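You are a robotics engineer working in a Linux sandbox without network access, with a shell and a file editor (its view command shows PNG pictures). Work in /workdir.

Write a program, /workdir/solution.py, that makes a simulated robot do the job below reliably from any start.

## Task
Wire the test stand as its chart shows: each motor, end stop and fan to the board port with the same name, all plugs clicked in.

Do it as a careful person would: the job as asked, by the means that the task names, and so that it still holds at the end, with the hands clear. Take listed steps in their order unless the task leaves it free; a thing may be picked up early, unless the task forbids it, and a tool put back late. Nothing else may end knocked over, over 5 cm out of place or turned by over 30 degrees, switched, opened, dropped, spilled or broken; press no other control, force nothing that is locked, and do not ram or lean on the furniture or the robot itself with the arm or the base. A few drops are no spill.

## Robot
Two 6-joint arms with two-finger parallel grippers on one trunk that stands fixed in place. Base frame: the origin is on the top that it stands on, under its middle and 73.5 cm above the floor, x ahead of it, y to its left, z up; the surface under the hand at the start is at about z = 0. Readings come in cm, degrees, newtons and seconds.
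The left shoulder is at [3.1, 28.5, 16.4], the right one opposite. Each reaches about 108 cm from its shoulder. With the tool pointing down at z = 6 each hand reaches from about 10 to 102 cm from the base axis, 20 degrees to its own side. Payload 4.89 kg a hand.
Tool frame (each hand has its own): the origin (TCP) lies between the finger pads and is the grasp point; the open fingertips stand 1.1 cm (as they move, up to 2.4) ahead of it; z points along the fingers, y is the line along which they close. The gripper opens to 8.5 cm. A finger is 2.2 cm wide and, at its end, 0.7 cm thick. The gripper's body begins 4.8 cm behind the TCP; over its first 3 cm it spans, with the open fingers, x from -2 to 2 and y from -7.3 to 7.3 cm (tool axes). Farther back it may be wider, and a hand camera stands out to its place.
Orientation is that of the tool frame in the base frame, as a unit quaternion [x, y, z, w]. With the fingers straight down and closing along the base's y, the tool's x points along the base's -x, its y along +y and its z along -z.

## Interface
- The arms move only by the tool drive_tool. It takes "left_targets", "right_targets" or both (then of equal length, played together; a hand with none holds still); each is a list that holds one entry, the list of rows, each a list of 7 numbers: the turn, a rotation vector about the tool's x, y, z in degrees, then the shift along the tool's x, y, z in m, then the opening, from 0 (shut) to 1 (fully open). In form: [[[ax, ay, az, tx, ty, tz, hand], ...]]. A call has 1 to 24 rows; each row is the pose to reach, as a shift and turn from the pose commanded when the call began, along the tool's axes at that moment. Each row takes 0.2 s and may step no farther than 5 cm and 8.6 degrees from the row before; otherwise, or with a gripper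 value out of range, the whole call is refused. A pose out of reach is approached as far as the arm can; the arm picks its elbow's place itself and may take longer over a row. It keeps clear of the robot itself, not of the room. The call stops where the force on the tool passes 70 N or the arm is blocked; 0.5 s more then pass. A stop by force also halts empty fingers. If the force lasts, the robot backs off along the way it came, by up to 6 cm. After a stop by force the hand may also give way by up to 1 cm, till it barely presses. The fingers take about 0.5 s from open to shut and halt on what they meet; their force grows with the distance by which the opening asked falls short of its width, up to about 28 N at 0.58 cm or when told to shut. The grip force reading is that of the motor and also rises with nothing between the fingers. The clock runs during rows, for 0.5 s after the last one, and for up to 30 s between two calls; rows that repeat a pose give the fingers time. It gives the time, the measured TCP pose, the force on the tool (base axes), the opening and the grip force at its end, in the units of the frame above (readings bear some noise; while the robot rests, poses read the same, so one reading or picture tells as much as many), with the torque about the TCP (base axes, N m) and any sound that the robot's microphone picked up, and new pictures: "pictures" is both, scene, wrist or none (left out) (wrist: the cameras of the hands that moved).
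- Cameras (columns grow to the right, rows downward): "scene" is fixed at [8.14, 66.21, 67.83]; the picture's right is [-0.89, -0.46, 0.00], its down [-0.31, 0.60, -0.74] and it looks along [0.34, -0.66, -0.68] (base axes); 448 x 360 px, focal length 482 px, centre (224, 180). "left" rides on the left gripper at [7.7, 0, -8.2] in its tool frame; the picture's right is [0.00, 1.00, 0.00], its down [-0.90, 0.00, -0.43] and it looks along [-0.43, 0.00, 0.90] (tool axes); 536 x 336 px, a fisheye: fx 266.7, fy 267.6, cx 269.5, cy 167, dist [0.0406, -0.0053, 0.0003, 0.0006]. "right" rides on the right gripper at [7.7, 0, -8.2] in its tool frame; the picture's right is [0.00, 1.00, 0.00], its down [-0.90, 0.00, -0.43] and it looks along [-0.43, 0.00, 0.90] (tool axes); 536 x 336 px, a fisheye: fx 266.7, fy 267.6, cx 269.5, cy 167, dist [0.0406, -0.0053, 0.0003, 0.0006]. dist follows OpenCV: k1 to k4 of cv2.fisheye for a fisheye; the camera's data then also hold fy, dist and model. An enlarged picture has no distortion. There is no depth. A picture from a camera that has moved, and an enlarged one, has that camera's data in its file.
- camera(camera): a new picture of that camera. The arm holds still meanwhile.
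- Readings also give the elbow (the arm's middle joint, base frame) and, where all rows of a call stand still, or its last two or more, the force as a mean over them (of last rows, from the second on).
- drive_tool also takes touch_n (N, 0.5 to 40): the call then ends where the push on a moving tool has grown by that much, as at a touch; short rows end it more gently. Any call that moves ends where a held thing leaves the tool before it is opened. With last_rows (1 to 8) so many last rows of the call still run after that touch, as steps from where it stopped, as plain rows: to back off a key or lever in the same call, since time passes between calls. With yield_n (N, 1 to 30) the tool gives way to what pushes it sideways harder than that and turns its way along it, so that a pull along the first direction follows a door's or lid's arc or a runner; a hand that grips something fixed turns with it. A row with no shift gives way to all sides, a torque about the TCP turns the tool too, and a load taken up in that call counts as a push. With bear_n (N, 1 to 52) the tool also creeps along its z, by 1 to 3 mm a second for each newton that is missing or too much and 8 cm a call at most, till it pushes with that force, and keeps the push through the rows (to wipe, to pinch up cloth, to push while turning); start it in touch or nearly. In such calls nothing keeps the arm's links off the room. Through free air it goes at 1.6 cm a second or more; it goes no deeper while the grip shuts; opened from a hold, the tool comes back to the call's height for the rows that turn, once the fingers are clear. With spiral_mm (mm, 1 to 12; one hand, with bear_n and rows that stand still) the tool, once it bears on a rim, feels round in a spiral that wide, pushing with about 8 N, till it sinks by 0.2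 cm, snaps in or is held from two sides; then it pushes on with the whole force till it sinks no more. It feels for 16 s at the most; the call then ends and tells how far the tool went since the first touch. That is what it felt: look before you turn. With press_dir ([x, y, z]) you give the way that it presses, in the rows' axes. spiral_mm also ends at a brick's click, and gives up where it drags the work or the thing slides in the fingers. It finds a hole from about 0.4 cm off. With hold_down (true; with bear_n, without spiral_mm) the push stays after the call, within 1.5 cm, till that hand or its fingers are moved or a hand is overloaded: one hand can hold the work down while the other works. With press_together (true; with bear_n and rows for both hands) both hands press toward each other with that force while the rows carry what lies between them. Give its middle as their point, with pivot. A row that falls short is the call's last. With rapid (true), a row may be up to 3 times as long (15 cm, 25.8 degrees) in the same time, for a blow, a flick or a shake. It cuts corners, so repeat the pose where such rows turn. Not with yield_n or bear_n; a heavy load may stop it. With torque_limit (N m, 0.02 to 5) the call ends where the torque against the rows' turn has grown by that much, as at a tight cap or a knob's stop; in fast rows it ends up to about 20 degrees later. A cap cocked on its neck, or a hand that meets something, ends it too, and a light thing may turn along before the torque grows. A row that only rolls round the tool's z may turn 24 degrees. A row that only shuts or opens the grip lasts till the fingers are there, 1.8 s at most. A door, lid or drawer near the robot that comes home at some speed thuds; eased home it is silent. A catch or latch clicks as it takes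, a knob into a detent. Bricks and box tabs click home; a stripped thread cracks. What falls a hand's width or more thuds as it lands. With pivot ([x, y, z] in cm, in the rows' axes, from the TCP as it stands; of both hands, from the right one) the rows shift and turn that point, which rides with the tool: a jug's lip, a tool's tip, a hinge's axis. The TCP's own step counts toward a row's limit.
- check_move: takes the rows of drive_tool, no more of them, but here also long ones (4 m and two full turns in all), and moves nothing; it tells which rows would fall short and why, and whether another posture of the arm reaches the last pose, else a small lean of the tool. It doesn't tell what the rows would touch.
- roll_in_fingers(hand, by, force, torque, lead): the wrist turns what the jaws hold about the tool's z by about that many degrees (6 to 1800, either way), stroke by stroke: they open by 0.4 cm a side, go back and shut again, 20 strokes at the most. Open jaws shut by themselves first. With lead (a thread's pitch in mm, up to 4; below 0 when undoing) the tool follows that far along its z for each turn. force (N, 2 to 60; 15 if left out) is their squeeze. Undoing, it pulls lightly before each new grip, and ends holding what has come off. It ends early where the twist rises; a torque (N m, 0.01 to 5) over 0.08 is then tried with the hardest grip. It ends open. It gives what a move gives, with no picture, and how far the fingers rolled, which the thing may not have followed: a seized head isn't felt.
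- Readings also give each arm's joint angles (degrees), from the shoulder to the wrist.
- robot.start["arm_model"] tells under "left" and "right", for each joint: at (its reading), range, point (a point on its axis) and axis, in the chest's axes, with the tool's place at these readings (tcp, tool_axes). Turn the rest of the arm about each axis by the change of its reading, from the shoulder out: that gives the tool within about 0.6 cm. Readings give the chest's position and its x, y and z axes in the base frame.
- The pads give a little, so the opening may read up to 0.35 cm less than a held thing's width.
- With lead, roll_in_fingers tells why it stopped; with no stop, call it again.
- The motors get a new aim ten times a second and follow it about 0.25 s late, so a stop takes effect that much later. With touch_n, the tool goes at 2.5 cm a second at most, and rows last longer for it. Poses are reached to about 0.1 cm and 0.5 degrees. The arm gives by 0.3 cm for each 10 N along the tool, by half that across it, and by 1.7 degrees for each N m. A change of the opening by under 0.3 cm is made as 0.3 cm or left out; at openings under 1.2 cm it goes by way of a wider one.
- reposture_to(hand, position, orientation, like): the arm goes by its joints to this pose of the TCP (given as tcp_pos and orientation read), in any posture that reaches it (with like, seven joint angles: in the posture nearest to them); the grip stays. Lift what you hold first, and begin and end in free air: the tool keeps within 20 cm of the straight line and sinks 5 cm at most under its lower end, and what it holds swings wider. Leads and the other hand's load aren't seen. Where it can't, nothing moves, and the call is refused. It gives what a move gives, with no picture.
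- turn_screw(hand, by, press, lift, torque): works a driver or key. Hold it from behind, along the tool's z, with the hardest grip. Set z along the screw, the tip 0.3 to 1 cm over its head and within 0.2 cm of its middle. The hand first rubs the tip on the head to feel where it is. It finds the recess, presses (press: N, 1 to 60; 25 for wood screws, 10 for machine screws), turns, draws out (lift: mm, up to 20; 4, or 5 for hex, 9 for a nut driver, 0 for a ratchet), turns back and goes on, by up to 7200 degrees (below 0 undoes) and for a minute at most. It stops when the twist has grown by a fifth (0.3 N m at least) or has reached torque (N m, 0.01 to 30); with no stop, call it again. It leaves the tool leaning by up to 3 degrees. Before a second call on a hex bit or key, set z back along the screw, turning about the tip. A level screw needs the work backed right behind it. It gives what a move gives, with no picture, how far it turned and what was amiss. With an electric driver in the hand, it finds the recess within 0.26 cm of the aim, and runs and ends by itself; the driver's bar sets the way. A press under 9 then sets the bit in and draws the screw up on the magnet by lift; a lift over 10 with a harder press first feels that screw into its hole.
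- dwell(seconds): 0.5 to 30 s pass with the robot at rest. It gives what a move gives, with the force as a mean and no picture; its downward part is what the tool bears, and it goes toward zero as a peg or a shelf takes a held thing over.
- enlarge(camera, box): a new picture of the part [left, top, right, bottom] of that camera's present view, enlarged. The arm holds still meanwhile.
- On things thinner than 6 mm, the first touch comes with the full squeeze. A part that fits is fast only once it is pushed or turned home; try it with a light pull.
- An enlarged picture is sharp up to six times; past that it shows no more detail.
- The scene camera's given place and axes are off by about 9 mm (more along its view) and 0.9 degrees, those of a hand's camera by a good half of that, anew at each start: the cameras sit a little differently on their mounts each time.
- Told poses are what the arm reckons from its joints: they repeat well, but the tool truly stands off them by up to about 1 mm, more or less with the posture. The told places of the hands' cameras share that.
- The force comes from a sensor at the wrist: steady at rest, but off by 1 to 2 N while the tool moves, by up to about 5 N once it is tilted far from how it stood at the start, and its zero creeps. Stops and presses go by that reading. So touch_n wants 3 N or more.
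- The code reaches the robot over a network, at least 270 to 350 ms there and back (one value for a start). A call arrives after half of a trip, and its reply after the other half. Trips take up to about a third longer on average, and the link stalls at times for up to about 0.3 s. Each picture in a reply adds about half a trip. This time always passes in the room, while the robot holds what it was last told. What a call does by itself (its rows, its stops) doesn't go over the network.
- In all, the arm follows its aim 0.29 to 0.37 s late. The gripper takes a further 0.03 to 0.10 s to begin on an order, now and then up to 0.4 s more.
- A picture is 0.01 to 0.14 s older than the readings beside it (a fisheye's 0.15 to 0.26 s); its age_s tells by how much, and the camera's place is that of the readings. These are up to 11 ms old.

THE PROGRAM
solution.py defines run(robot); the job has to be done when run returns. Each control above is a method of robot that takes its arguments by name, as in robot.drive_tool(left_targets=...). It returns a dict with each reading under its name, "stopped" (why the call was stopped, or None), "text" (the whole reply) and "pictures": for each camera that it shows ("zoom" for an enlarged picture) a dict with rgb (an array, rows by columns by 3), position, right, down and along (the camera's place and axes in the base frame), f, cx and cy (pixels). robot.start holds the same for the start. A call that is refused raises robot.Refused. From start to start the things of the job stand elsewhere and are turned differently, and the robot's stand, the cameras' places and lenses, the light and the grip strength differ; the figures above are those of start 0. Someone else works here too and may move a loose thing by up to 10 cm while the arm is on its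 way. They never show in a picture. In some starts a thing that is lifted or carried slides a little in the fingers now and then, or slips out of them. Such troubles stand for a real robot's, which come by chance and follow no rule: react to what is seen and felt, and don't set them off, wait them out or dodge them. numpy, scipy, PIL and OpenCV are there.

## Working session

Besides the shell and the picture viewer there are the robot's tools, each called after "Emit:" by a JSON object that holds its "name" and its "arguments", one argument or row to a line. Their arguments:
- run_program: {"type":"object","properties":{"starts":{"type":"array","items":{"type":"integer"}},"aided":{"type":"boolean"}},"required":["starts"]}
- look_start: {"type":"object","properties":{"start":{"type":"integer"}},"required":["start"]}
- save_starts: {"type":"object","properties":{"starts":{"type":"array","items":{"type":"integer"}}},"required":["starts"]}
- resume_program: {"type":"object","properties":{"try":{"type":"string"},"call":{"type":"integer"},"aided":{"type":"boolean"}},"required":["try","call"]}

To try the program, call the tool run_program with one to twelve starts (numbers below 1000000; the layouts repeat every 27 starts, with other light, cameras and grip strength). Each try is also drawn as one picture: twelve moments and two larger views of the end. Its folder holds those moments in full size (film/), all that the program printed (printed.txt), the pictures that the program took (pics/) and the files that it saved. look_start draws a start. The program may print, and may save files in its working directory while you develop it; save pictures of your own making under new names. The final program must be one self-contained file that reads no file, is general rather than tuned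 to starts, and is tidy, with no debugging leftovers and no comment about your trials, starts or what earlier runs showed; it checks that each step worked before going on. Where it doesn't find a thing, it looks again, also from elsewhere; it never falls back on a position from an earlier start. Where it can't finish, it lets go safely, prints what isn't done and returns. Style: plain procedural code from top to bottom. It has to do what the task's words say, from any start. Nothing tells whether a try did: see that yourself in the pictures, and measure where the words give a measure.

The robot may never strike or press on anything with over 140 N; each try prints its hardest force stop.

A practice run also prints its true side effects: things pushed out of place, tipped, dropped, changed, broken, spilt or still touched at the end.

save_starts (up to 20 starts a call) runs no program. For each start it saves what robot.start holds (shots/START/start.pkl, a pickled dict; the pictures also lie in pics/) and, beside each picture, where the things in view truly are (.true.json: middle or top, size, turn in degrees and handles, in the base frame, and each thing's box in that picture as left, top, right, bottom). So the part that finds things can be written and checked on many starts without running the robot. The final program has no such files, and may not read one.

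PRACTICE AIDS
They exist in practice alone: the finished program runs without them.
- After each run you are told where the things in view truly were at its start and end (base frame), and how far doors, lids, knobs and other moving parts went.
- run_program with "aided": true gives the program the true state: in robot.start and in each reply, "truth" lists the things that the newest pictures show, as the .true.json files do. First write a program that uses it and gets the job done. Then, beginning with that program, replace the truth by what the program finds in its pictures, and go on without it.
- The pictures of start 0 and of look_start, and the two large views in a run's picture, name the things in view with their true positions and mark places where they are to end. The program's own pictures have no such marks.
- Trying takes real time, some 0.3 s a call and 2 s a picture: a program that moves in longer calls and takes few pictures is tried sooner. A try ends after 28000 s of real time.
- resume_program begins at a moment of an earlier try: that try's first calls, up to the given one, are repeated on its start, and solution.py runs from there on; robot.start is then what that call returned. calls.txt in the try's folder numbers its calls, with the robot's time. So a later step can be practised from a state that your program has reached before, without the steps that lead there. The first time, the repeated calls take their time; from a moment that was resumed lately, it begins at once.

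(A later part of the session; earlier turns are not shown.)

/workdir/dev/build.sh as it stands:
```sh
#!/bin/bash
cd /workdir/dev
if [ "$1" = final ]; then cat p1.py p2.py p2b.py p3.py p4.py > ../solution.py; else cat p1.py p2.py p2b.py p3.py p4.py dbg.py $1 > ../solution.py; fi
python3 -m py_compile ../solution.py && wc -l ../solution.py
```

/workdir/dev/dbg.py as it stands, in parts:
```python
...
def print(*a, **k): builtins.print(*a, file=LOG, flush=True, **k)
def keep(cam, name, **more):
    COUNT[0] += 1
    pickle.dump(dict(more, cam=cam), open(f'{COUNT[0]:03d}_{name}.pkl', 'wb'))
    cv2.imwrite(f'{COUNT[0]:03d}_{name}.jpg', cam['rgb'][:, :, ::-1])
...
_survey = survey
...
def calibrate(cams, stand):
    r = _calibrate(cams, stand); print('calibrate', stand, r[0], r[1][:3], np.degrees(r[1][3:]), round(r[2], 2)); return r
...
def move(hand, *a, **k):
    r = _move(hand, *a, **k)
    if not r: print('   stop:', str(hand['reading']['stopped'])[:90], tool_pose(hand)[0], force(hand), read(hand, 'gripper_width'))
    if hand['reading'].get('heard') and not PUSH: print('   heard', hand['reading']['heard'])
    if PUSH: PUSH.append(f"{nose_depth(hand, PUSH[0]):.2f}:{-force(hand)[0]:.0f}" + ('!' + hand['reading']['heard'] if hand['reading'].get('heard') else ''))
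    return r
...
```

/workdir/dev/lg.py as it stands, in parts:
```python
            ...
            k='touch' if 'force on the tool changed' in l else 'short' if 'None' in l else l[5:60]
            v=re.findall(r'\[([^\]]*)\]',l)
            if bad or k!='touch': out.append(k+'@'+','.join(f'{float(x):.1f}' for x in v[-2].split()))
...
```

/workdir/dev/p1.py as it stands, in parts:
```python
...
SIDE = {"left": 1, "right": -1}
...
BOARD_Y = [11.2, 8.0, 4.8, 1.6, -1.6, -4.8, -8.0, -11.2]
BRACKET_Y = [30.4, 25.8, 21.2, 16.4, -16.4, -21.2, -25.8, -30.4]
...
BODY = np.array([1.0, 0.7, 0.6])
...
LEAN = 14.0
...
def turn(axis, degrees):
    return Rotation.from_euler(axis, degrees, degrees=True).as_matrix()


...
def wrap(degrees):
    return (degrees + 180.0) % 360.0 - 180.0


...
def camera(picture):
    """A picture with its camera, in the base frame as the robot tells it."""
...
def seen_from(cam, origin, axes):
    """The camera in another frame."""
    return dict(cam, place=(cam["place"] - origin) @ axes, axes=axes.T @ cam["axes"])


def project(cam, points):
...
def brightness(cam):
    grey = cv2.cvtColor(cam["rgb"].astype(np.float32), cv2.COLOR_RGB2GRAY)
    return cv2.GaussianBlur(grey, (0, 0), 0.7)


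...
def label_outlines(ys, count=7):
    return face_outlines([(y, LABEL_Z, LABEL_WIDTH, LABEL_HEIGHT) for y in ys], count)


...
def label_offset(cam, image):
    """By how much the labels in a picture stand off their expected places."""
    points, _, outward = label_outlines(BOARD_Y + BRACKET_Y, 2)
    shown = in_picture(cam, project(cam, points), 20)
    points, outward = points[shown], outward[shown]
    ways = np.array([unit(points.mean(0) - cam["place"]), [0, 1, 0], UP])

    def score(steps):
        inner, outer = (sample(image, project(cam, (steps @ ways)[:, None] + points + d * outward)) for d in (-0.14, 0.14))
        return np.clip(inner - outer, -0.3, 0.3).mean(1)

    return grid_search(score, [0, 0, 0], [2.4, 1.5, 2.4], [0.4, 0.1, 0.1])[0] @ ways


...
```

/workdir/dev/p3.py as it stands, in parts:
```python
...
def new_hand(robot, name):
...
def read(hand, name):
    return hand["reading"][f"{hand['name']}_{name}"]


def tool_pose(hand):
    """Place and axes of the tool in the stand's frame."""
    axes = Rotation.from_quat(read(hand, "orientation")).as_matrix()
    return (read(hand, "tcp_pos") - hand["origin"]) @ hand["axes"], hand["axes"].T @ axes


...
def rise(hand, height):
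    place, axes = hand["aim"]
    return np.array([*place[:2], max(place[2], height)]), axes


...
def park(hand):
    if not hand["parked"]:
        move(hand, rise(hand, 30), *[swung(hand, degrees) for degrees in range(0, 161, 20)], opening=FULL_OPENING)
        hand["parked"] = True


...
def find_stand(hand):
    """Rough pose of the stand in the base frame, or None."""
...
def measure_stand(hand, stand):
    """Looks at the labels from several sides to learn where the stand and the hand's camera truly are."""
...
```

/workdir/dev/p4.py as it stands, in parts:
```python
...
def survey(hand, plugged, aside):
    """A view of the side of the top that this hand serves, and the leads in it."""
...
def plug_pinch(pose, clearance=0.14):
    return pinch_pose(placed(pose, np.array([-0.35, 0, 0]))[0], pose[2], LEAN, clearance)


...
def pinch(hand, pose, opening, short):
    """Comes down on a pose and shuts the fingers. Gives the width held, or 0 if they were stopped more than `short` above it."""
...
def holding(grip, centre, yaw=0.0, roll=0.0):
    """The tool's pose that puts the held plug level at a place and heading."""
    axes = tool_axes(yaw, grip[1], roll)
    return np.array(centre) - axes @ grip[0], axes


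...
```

View /workdir/v/b.png

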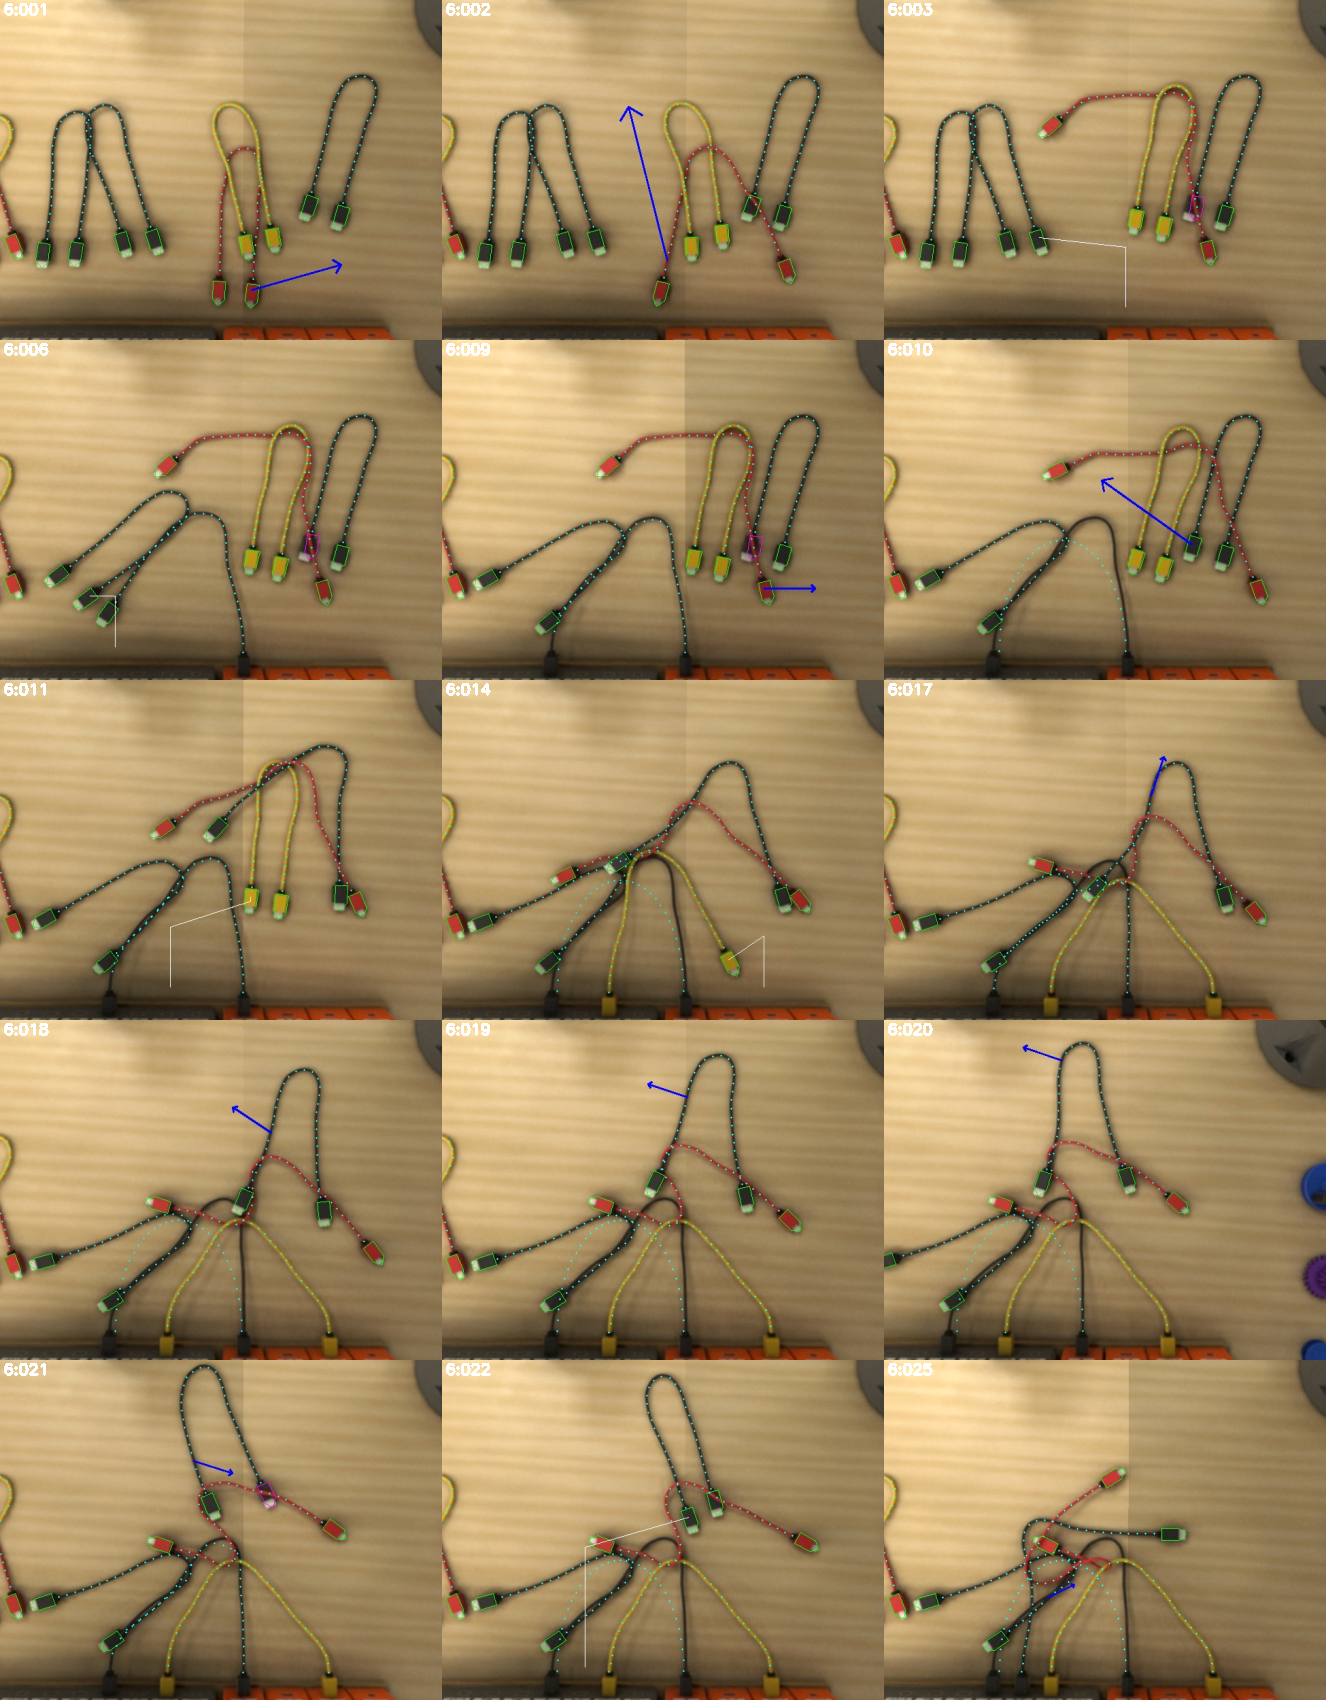

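View /workdir/v/a.png

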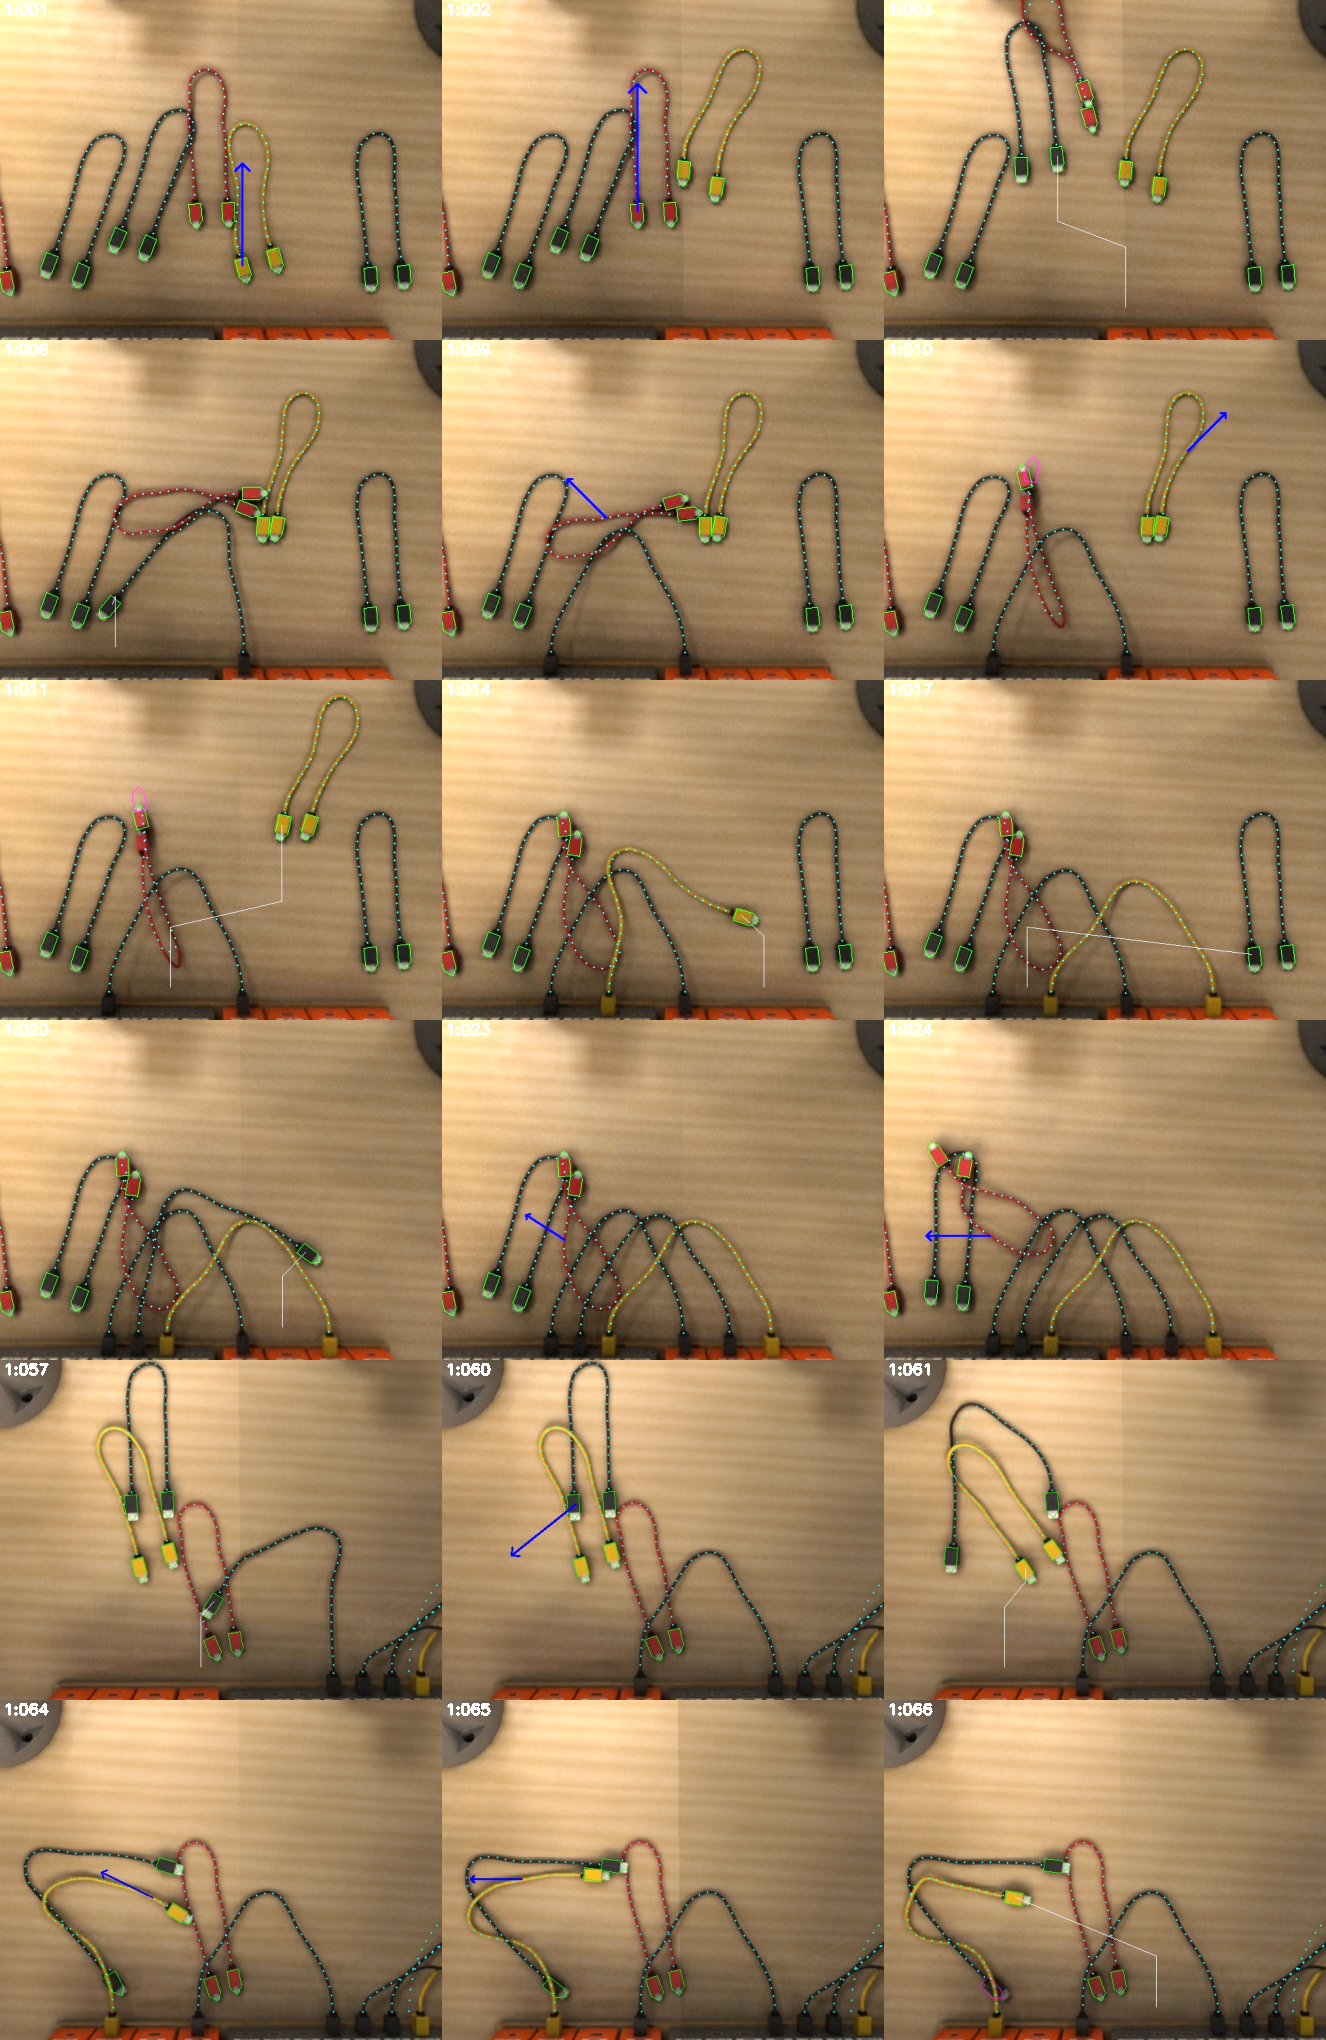

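```bash
cd /workdir
cat > dev/x3.py <<'E'

def pair_of(lead):
    a, b = (e['pose'] for e in lead['ends'])
    yaw = a[2] + wrap(b[2] - a[2]) / 2
    rel = (b - a)[:2] @ turn('z', yaw)[:2, :2]
    return np.array([*(a + b)[:2] / 2, yaw]), rel, wrap(b[2] - a[2])
def snap(hand, name):
    cam = camera(hand['robot'].start['pictures']['scene'])
    p = project(cam, hand['origin'] + hand['axes'] @ (tool_pose(hand)[0] - [6, 0, 4]))
    c = np.clip(p, 70, [378, 290])
    keep(camera(hand['robot'].enlarge(camera='scene', box=[int(v) for v in (c[0]-70, c[1]-70, c[0]+70, c[1]+70)])['pictures']['zoom']), name)
def run(robot):
    try:
        left, hand = [new_hand(robot, name) for name in SIDE]
        park(left)
        measure_stand(hand, find_stand(hand))
        for colour, h, pitch, step in (('yellow', 8, 0, (-3, 4, 0)), ('red', 6, 30, (-10, 0, 10)), ('black', 14, 0, (-3, 2, -10)), ('red', 12, 20, (-3, 3, -10))):
            view, leads = survey(hand, set(), 0)
            lead = min([l for l in leads if l['colour'] == colour and l['path'][:, 1].mean() > 0], key=lambda l: l['path'][:, 1].mean())
            pose, rel, dyaw = pair_of(lead); print('   pair', colour, pose, rel, dyaw)
            w = pinch(hand, plug_pinch(pose, 0.3), abs(rel[1]) + 2.5, 0.5)
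            place, axes = tool_pose(hand)
            grip = ((np.array([*pose[:2], BODY[2]]) - place) @ axes * [1, 0, 1], LEAN)
            tilted = grip[0], LEAN - pitch
            to = pose + step
            move(hand, holding(grip, [*pose[:2], 2], pose[2]), holding(tilted, [*pose[:2], h], pose[2]), touch_n=7)
            snap(hand, 'up')
            move(hand, holding(tilted, [*to[:2], h], to[2]), holding(grip, [*to[:2], 2], to[2]), holding(grip, [*to[:2], 0.75], to[2]), touch_n=7)
            print('   width', read(hand, 'gripper_width'))
            move(hand, opening=w + 1.5)
            move(hand, rise(hand, 14))
            snap(hand, 'down')
        survey(hand, set(), 0)
    except Exception: print(traceback.format_exc())
E
dev/build.sh x3.py
```

```text
1323 ../solution.py
```

Emit:
{"name": "run_program", "arguments": {
  "starts": [1,6,7,13]
}}

```text
start 1: the program ran to its end; ended at 185 s after 79 calls; force stops 0; side effects: none; picture: runs/018_start1/film.png
truly, at the start (base frame, cm): red fan lead middle [20.9, 10.3, 0.4]; red lead plug middle [30.3, 12.7, 0.6], turned -85.0 degrees; red lead plug middle [30.4, 8.9, 0.6], turned -86.0 degrees; yellow end stop lead middle [20.0, -26.3, 0.3]; yellow lead plug middle [28.1, -21.8, 0.6], turned -75.0 degrees; yellow lead plug middle [29.8, -25.2, 0.6], turned -75.0 degrees; black motor lead middle [25.0, 4.8, 0.3]; black lead plug middle [34.3, 3.4, 0.6], turned -109.0 degrees; black lead plug middle [33.4, -0.1, 0.6], turned -109.0 degrees; black motor lead middle [28.1, 30.2, 0.2]; black lead plug middle [37.4, 32.8, 0.6], turned -86.0 degrees; black lead plug middle [37.7, 29.0, 0.6], turned -86.0 degrees; black motor lead middle [28.0, -3.2, 0.2]; black lead plug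 middle [37.5, -4.4, 0.6], turned -108.0 degrees; black lead plug middle [36.3, -8.0, 0.6], turned -108.0 degrees; black motor lead middle [13.0, -24.5, 0.2]
truly, at the end (base frame, cm): red fan lead middle [9.2, 11.9, 0.4]; red lead plug middle [18.1, 15.0, 0.6], turned -78.0 degrees; red lead plug middle [18.4, 13.6, 0.7], turned -76.0 degrees; yellow end stop lead middle [20.0, -26.3, 0.3]; yellow lead plug middle [28.1, -21.8, 0.6], turned -75.0 degrees; yellow lead plug middle [29.8, -25.2, 0.6], turned -75.0 degrees; black motor lead middle [13.6, 8.4, 1.6]; black lead plug middle [22.8, 7.2, 0.8], turned 177.0 degrees; black lead plug middle [22.2, 5.9, 0.7], turned -95.0 degrees; black motor lead middle [28.1, 30.2, 0.2]; black lead plug middle [37.4, 32.8, 0.6], turned -86.0 degrees; black lead plug middle [37.7, 29.0, 0.6], turned -86.0 degrees; black motor lead middle [28.0, -3.2, 0.2]; black lead plug middle [37.5, -4.4, 0.6], turned -108.0 degrees; black lead plug middle [36.3, -8.0, 0.6], turned -108.0 degrees; black motor lead middle [13.0, -24.5, 0.2]

start 6: the program ran to its end; ended at 71 s after 35 calls; force stops 0; side effects: none; picture: runs/018_start6/film.png
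truly, at the start (base frame, cm): red fan lead middle [30.0, 14.1, 0.2]; red lead plug middle [39.5, 15.4, 0.6], turned -94.0 degrees; red lead plug middle [39.3, 11.6, 0.6], turned -93.0 degrees; yellow end stop lead middle [25.1, -17.6, 0.4]; yellow lead plug middle [33.9, -21.9, 0.6], turned -128.0 degrees; yellow lead plug middle [31.2, -24.8, 0.6], turned -123.0 degrees; black motor lead middle [24.8, -0.5, 0.4]; black lead plug middle [33.6, 4.2, 0.6], turned -70.0 degrees; black lead plug middle [33.9, 0.6, 0.6], turned -72.0 degrees; black motor lead middle [21.1, 26.4, 0.2]; black lead plug middle [30.7, 25.5, 0.6], turned -106.0 degrees; black lead plug middle [29.6, 21.9, 0.6], turned -106.0 degrees; black motor lead middle [25.7, -5.9, 0.3]; black lead plug middle [35.0, -4.9, 0.6], turned -96.0 degrees; black lead plug middle [35.1, -8.7, 0.6], turned -96.0 degrees; black motor lead middle [25.7, -32.3, 0.2]
truly, at the end (base frame, cm): red fan lead middle [30.0, 14.5, 0.2]; red lead plug middle [39.3, 18.8, 0.6], turned -73.0 degrees; red lead plug middle [39.3, 11.6, 0.6], turned -93.0 degrees; yellow end stop lead middle [25.1, -17.6, 0.4]; yellow lead plug middle [33.9, -21.9, 0.6], turned -128.0 degrees; yellow lead plug middle [31.2, -24.8, 0.6], turned -123.0 degrees; black motor lead middle [24.8, -0.5, 0.4]; black lead plug middle [33.6, 4.2, 0.6], turned -70.0 degrees; black lead plug middle [33.9, 0.6, 0.6], turned -72.0 degrees; black motor lead middle [21.1, 26.4, 0.2]; black lead plug middle [30.7, 25.5, 0.6], turned -106.0 degrees; black lead plug middle [29.6, 21.9, 0.6], turned -106.0 degrees; black motor lead middle [25.7, -5.9, 0.3]; black lead plug middle [35.0, -4.9, 0.6], turned -96.0 degrees; black lead plug middle [35.1, -8.7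, 0.6], turned -96.0 degrees; black motor lead middle [25.7, -32.3, 0.2]

start 7: the program ran to its end; ended at 178 s after 77 calls; force stops 0; side effects: none; picture: runs/018_start7/film.png
truly, at the start (base frame, cm): red fan lead middle [24.5, 12.8, 0.2]; red lead plug middle [32.8, 17.4, 0.6], turned -72.0 degrees; red lead plug middle [34.2, 13.9, 0.6], turned -72.0 degrees; yellow end stop lead middle [21.9, -16.0, 0.2]; yellow lead plug middle [31.5, -15.0, 0.6], turned -96.0 degrees; yellow lead plug middle [31.1, -18.8, 0.6], turned -96.0 degrees; black motor lead middle [17.8, 9.7, 0.4]; black lead plug middle [27.5, 9.6, 0.6], turned -101.0 degrees; black lead plug middle [26.5, 5.9, 0.6], turned -101.0 degrees; black motor lead middle [20.8, 31.0, 0.2]; black lead plug middle [28.9, 36.2, 0.6], turned -69.0 degrees; black lead plug middle [30.3, 32.7, 0.6], turned -69.0 degrees; black motor lead middle [19.5, -4.5, 0.2]; black lead plug middle [26.8, 1.8, 0.6], turned -61.0 degrees; black lead plug middle [28.7, -1.5, 0.6], turned -61.0 degrees; black motor lead middle [17.3, -24.8, 0.2]
truly, at the end (base frame, cm): red fan lead middle [11.0, 18.0, 0.2]; red lead plug middle [20.3, 19.6, 0.6], turned -86.0 degrees; red lead plug middle [20.4, 18.2, 0.6], turned -82.0 degrees; yellow end stop lead middle [21.9, -16.0, 0.2]; yellow lead plug middle [31.5, -15.0, 0.6], turned -96.0 degrees; yellow lead plug middle [31.1, -18.8, 0.6], turned -96.0 degrees; black motor lead middle [14.0, 9.9, 0.2]; black lead plug middle [23.3, 10.5, 0.6], turned -97.0 degrees; black lead plug middle [23.5, 8.8, 0.6], turned -90.0 degrees; black motor lead middle [20.8, 31.0, 0.2]; black lead plug middle [28.9, 36.2, 0.6], turned -69.0 degrees;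 black lead plug middle [30.3, 32.7, 0.6], turned -69.0 degrees; black motor lead middle [19.5, -4.5, 0.2]; black lead plug middle [26.8, 1.8, 0.6], turned -61.0 degrees; black lead plug middle [28.7, -1.5, 0.6], turned -61.0 degrees; black motor lead middle [17.3, -24.8, 0.2]

start 13: the program ran to its end; ended at 180 s after 78 calls; force stops 0; side effects: none; picture: runs/018_start13/film.png
truly, at the start (base frame, cm): red fan lead middle [21.2, 7.0, 0.3]; red lead plug middle [30.8, 7.8, 0.6], turned -96.0 degrees; red lead plug middle [30.3, 4.0, 0.6], turned -95.0 degrees; yellow end stop lead middle [22.7, -24.3, 0.2]; yellow lead plug middle [32.2, -22.6, 0.6], turned -91.0 degrees; yellow lead plug middle [32.1, -26.4, 0.6], turned -91.0 degrees; black motor lead middle [27.1, 2.1, 0.4]; black lead plug middle [36.7, 0.0, 0.6], turned -123.0 degrees; black lead plug middle [34.6, -3.2, 0.6], turned -123.0 degrees; black motor lead middle [29.7, 23.7, 0.2]; black lead plug middle [39.1, 25.7, 0.6], turned -90.0 degrees; black lead plug middle [39.1, 21.9, 0.6], turned -90.0 degrees; black motor lead middle [29.7, -10.7, 0.2]; black lead plug middle [38.8, -8.1, 0.6], turned -84.0 degrees; black lead plug middle [39.2, -11.9, 0.6], turned -84.0 degrees; black motor lead middle [24.4, -37.5, 0.2]
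truly, at the end (base frame, cm): red fan lead middle [8.1, 11.2, 0.4]; red lead plug middle [17.6, 10.4, 0.7], turned -98.0 degrees; red lead plug middle [17.1, 8.9, 0.6], turned -93.0 degrees; yellow end stop lead middle [22.7, -24.3, 0.2]; yellow lead plug middle [32.2, -22.6, 0.6], turned -91.0 degrees; yellow lead plug middle [32.1, -26.4, 0.6], turned -91.0 degrees; black motor lead middle [22.6, 8.3, 1.5]; black lead plug middle [31.9, 4.1, 0.6], turned -123.0 degrees; black lead plug middle [29.7, 4.2, 0.7], turned -116.0 degrees; black motor lead middle [29.7, 23.7, 0.2]; black lead plug middle [39.1, 25.7, 0.6], turned -90.0 degrees; black lead plug middle [39.1, 21.9, 0.6], turned -90.0 degrees; black motor lead middle [29.7, -10.7, 0.2]; black lead plug middle [38.8, -8.1, 0.6], turned -84.0 degrees; black lead plug middle [39.2, -11.9, 0.6], turned -84.0 degrees; black motor lead middle [24.4, -37.5, 0.2]
```

```bash
cd /workdir; for s in 1 6 7 13; do echo == $s; grep -vE "^#|calib" runs/018_start$s/log.txt | cut -c1-140; done
cat > dev/m2.py <<'E'
import sys,glob,cv2,numpy as np
rows=[]
for s in sys.argv[2:]:
    fs=sorted(glob.glob(f'/workdir/runs/{sys.argv[1]}_start{s}/*_up.jpg'))
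    ims=[cv2.resize(cv2.imread(f),(330,330)) for f in fs][:4]
    while len(ims)<4: ims.append(np.zeros((330,330,3),np.uint8))
    rows.append(np.hstack(ims))
cv2.imwrite('/workdir/v/b.png',np.vstack(rows))
E
python3 dev/m2.py 018 1 7 13
cat > dev/surv.py <<'E'
import sys,glob,cv2,numpy as np
# surv.py RUNDIR '[ids]' [RUNDIR ids ...]
a=sys.argv[1:]; cols=4; sc=0.55; fs=[]
for d,idx in zip(a[::2],a[1::2]):
    idx=eval(idx); g=sorted(glob.glob(f'/workdir/runs/{d}/*_survey.jpg'))
    fs+=g[idx] if isinstance(idx,slice) else [f for f in g if int(f.split('/')[-1][:3]) in idx]
ims=[]
for f in fs:
    i=cv2.imread(f)[30:,150:-150]
    g=np.percentile(i[100:400],70); i=(255*((i/g*0.62).clip(0,1))).astype(np.uint8)
    i=cv2.resize(i,None,fx=sc,fy=sc,interpolation=cv2.INTER_AREA); cv2.putText(i,f.split('/')[-2].split('start')[1]+':'+f.split('/')[-1][:3],(3,14),0,0.5,(255,0,0),2); ims.append(i)
H=min(i.shape[0] for i in ims);W=min(i.shape[1] for i in ims);ims=[i[:H,:W] for i in ims]
while len(ims)%cols: ims.append(ims[0]*0)
cv2.imwrite('/workdir/v/a.png',np.vstack([np.hstack(ims[k:k+cols]) for k in range(0,len(ims),cols)]))
E
python3 dev/surv.py 018_start1 'slice(1,5)' 018_start7 'slice(1,5)' 018_start13 'slice(1,5)' 018_start6 'slice(0,2)'
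```

```text
== 1
   pair yellow [-7.36 18.33 15.75] [-0.09  3.83] -1.5
   pinch 2.79 z2.78
   width 2.79
   pair red [-13.2   12.91   4.25] [-0.14 -3.74] -1.5
   pinch 2.79 z2.90
   width 2.79
   pair black [-15.15   5.54 -19.25] [ 0.86 -1.85] 5.5
   pinch 2.79 z2.87
   width 2.79
   pair red [-22.15  13.44  23.25] [ 0.21 -1.59] -9.5
   pinch 2.79 z2.85
   width 2.79
== 6
   pair yellow [-9.88 18.46 10.75] [ 0.22 -3.22] 1.5
   pinch 2.81 z3.01
   stop: stopped in row 6 (right hand): the force on the tool changed by as much as was asked; the  [-13.8   22.36   4.02] [0.8 1.  1.7] 2.8
   width 2.81
   pair red [-4.25 17.33  5.75] [-0.73 -7.2 ] -18.5
Traceback (most recent call last):
  File "solution.py", line 1310, in run
    w = pinch(hand, plug_pinch(pose, 0.3), abs(rel[1]) + 2.5, 0.5)
  File "solution.py", line 1251, in pinch
    w = _pinch(hand, *a); print('   pinch', w, f'z{tool_pose(hand)[0][2]:.2f}'); return w
  File "solution.py", line 736, in pinch
    if not move(hand, rise(hand, 14), *turning(hand, raised(pose, 12)), raised(pose, 3.5), opening=opening):
           ~~~~^^^^^^^^^^^^^^^^^^^^^^^^^^^^^^^^^^^^^^^^^^^^^^^^^^^^^^^^^^^^^^^^^^^^^^^^^^^^^^^^^^^^^^^^^^^^
  File "solution.py", line 1241, in move
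    r = _move(hand, *a, **k)
  File "solution.py", line 565, in move
    hand["reading"] = hand["robot"].drive_tool(**{hand["name"] + "_targets": [np.array(rows).tolist()]}, **options)
                      ~~~~~~~~~~~~~~~~~~~~~~~~^^^^^^^^^^^^^^^^^^^^^^^^^^^^^^^^^^^^^^^^^^^^^^^^^^^^^^^^^^^^^^^^^^^^^
Refused: 1.141596714368994 is not a number from 0 to 1

== 7
   pair yellow [-11.93  20.59  -9.25] [-0.13  3.77] 1.5
   pinch 2.81 z2.83
   width 2.81
   pair red [-5.01 12.71 18.25] [ 0.12 -3.83] 0.5
   pinch 2.81 z2.90
   width 2.81
   pair black [-11.7    4.9  -13.25] [-0.06 -3.61] -3.5
   pinch 2.81 z2.85
   width 2.81
   pair red [-15.24  12.9   16.  ] [-0.17 -1.69] 5.0
   pinch 2.81 z2.87
   width 2.81
== 13
   pair yellow [-6.76 16.64  4.75] [ 0.51 -3.87] 3.5
   pinch 2.82 z2.85
   width 2.82
   pair red [-13.25  13.61  -1.5 ] [ 0.04 -5.22] 0.0
   pinch 2.82 z2.81
   width 2.82
   pair black [ -7.9    5.66 -34.25] [ 0.09 -3.83] 1.5
   pinch 2.82 z2.89
   width 2.82
   pair red [-23.23  13.77   6.5 ] [0.35 1.45] -3.0
   pinch 2.82 z2.96
   width 2.82
```

View /workdir/v/b.png

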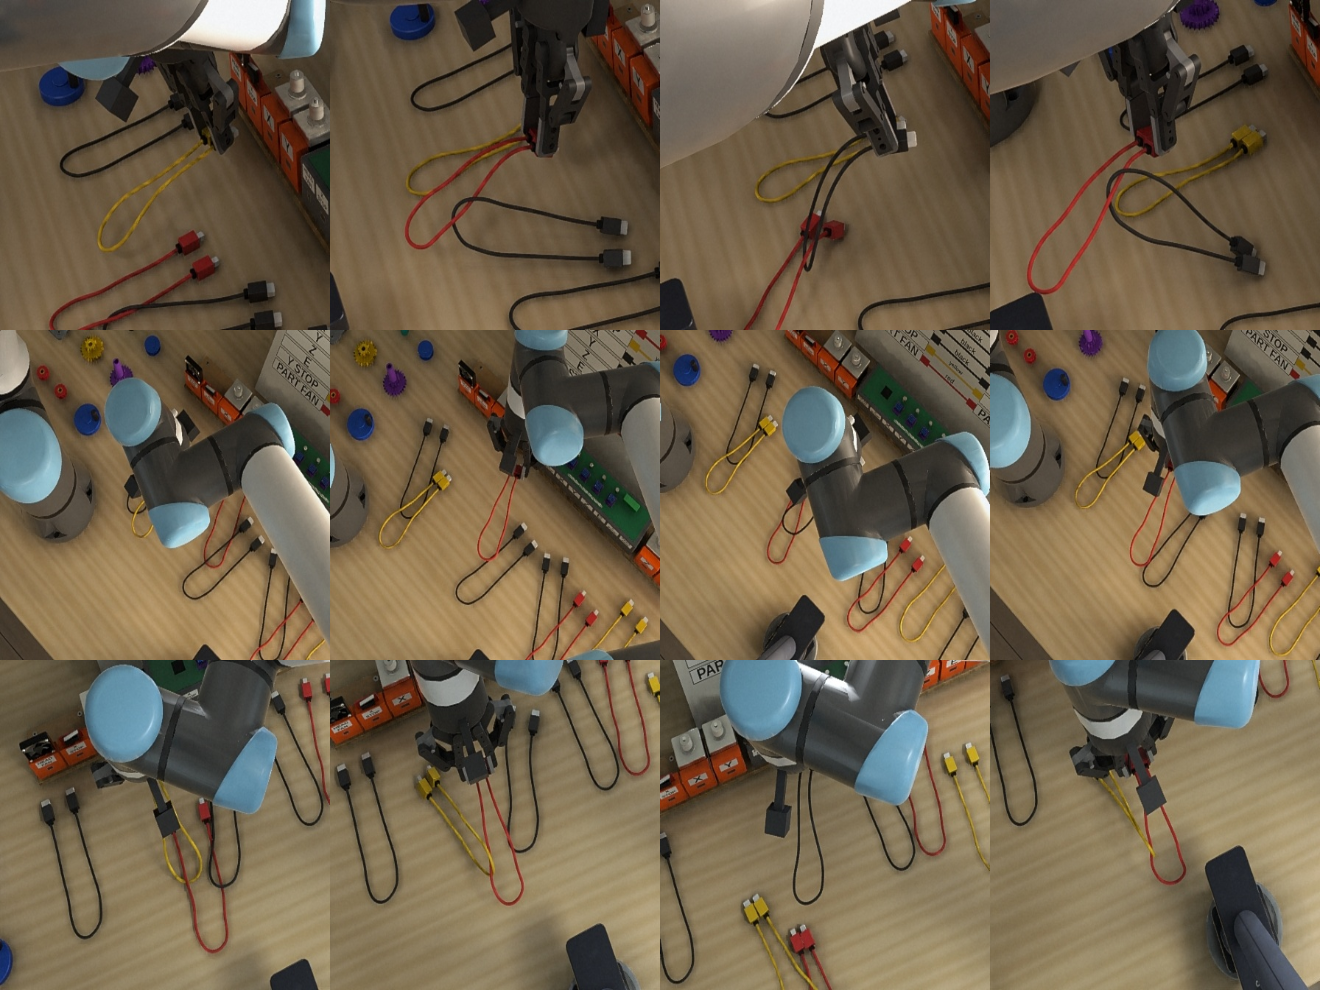

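View /workdir/v/a.png

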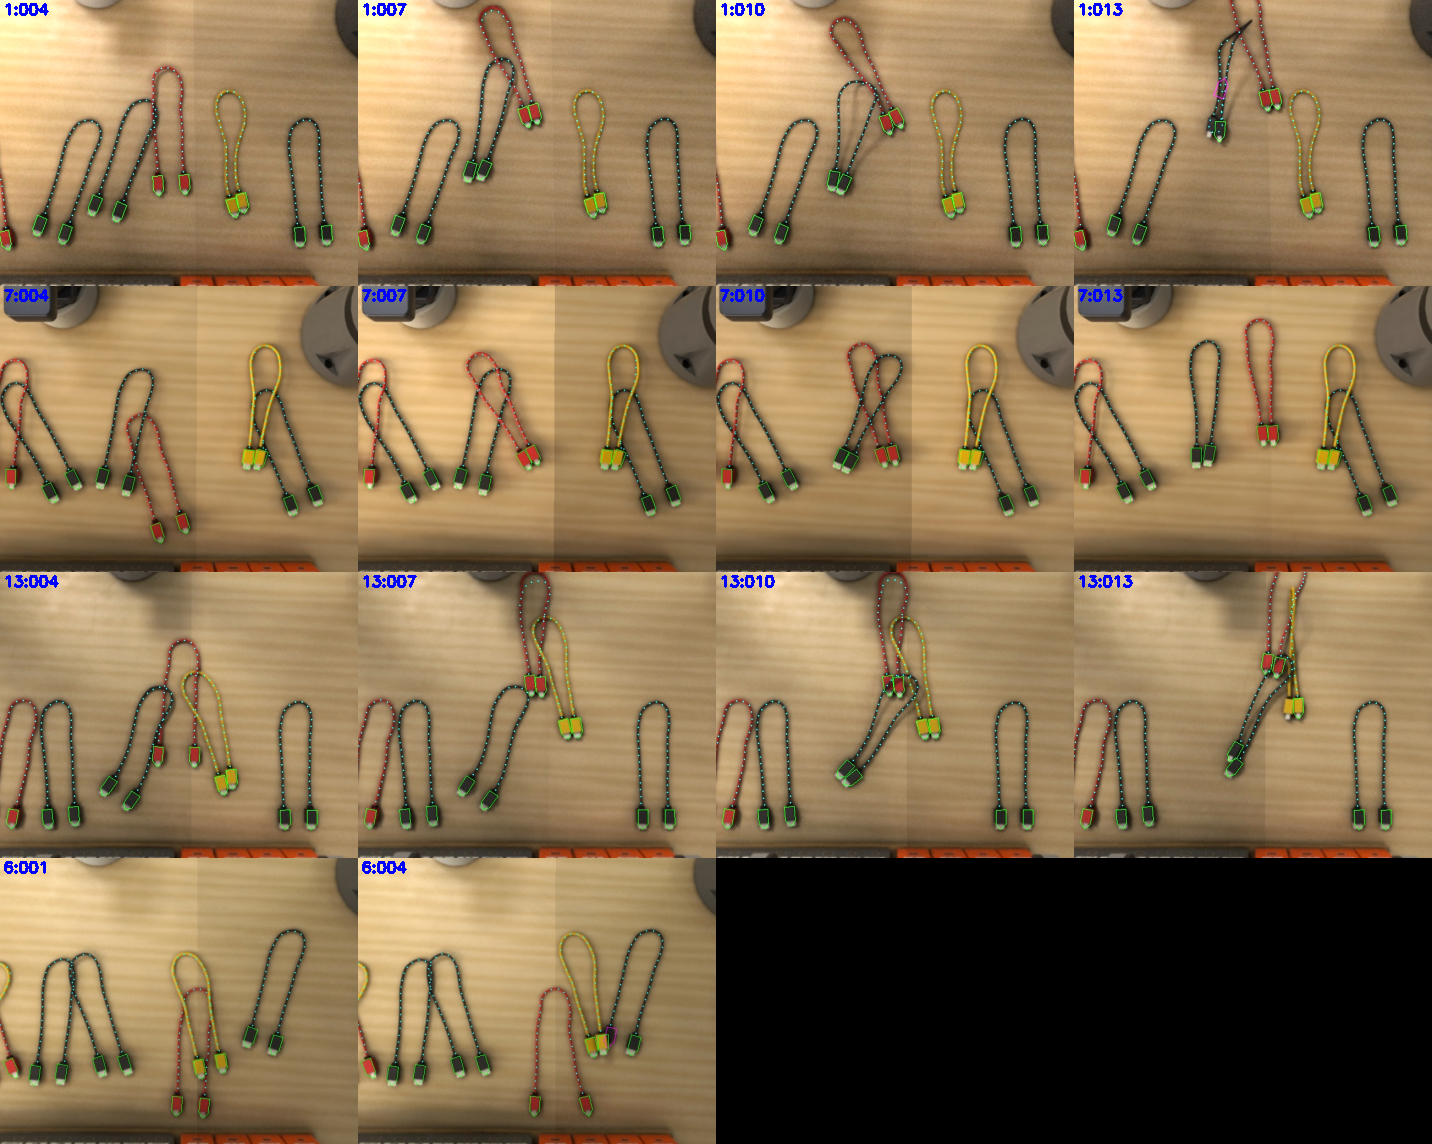

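```bash
cd /workdir
cat > dev/t16.py <<'E'
import json,glob,sys
exec(''.join(open(f'/workdir/dev/p{k}.py').read() for k in (1,)))
np.set_printoptions(suppress=True,precision=2,linewidth=170)
def load(f):
    p=json.load(open(f)); p['rgb']=cv2.imread(f[:-4]+'png')[:,:,::-1].copy(); return camera(p)
cams=[load(f'/workdir/runs/017_start15/pics/{n}_zoom.json') for n in (346,348,350,352,354)]
for st in ([42.65,-2.1,0,-0.5],[43.43,-2.16,0.03,-0.18]):
    st=np.array(st)
    for c in cams:
        v=seen_from(c,st[:3],turn('z',st[3])); print(label_offset(v,np.log(brightness(c)+10)),end=' ')
    r=calibrate(cams,st); print('\n',r[0],r[1][:3],np.degrees(r[1][3:]),r[2])
ims=[]
for c in cams:
    v=seen_from(c,st[:3],turn('z',st[3])); im=c['rgb'][:,:,::-1].copy()
    for p in project(v,label_outlines(BOARD_Y+BRACKET_Y)[0]): cv2.circle(im,tuple(p.round().astype(int).tolist()),1,(0,0,255),-1)
    ims.append(cv2.resize(im,(420,420)))
cv2.imwrite('/workdir/v/a.png',np.hstack(ims[:3]))
E
python3 dev/t16.py
```

```text
[ 1.01 -0.96  0.45] [1.31 2.27 0.83] [0.94 1.74 0.54] [ 0.7  -0.89  0.32] [ 1.14 -0.78  0.75] 
 [39.64  0.91  0.18  8.65] [ 1.38 -2.09 -1.67] [-0.86  3.67 -5.96] 0.18646408839779005
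[ 0.  -0.9  0.5] [ 0.91 -0.5   0.44] [ 0.4  -1.07 -0.01] [-0.48 -0.61  0.51] [ 0.24 -0.76  0.72] 
 [43.48 -1.98  0.    0.21] [ 1.19 -0.42  0.21] [ 0.05 -0.25 -0.3 ] 0.9614855570839065
```

View /workdir/v/a.png

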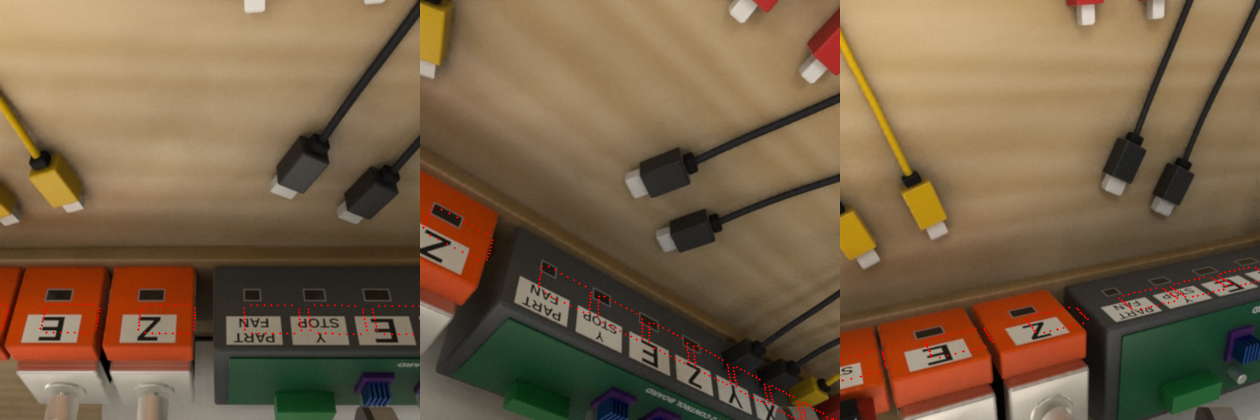

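```bash
cd /workdir; cat > dev/t16.py <<'E'
import json,glob,sys,re,time
from multiprocessing import Pool
src=open('/workdir/dev/p1.py').read()
if len(sys.argv)>1: src=src.replace('[2.4, 1.5, 2.4], [0.4, 0.1, 0.1]',sys.argv[1])
exec(src)
np.set_printoptions(suppress=True,precision=2,linewidth=170)
def load(f):
    p=json.load(open(f)); p['rgb']=cv2.imread(f[:-4]+'png')[:,:,::-1].copy(); return camera(p)
jobs=[]
for d in sorted(glob.glob('/workdir/runs/017_start*')):
    fs=sorted(glob.glob(d+'/pics/*_zoom.json'),key=lambda f:int(f.split('/')[-1].split('_')[0]))
    fs=[f for f in fs if abs(json.load(open(f))['f']-628)<25]
    l=[x for x in open(d+'/log.txt') if x.startswith('calib')][0]
    true=np.array(re.findall(r'\[([^\]]*)\]',l)[1].split(),float)
    jobs+=[(d[-2:],fs[:5],true),(d[-2:],fs[5:10],true)]
def one(j):
    cams=[load(f) for f in j[1]]; out=[]
    for e in ([-1,.6,0,.8],[-1,-.6,0,-.8],[.7,.6,0,-.8],[.7,-.6,0,.8]):
        r=calibrate(cams,j[2]+e); out.append(r[2])
    return j[0],np.array(out)
t=time.time()
with Pool(2) as p: R=p.map(one,jobs)
print([(a,b) for a,b in R if b.min()<.8],len(R),time.time()-t)
E
OMP_NUM_THREADS=1 python3 dev/t16.py; OMP_NUM_THREADS=1 python3 dev/t16.py '[2.4, 3.0, 3.0], [0.4, 0.15, 0.15]'
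```

```text
[('10', array([0.23, 0.96, 0.96, 0.96])), ('11', array([0.96, 0.32, 0.96, 0.96])), ('11', array([0.98, 0.45, 0.98, 0.55])), ('12', array([0.67, 0.95, 0.95, 0.95])), ('13', array([0.91, 0.15, 0.91, 0.91])), ('13', array([0.36, 0.56, 0.96, 0.96])), ('15', array([0.22, 0.35, 0.96, 0.96])), ('t3', array([0.97, 0.21, 0.97, 0.97])), ('t3', array([0.95, 0.95, 0.95, 0.51]))] 24 22.288427114486694
[('12', array([0.59, 0.95, 0.95, 0.95]))] 24 23.460975885391235
```

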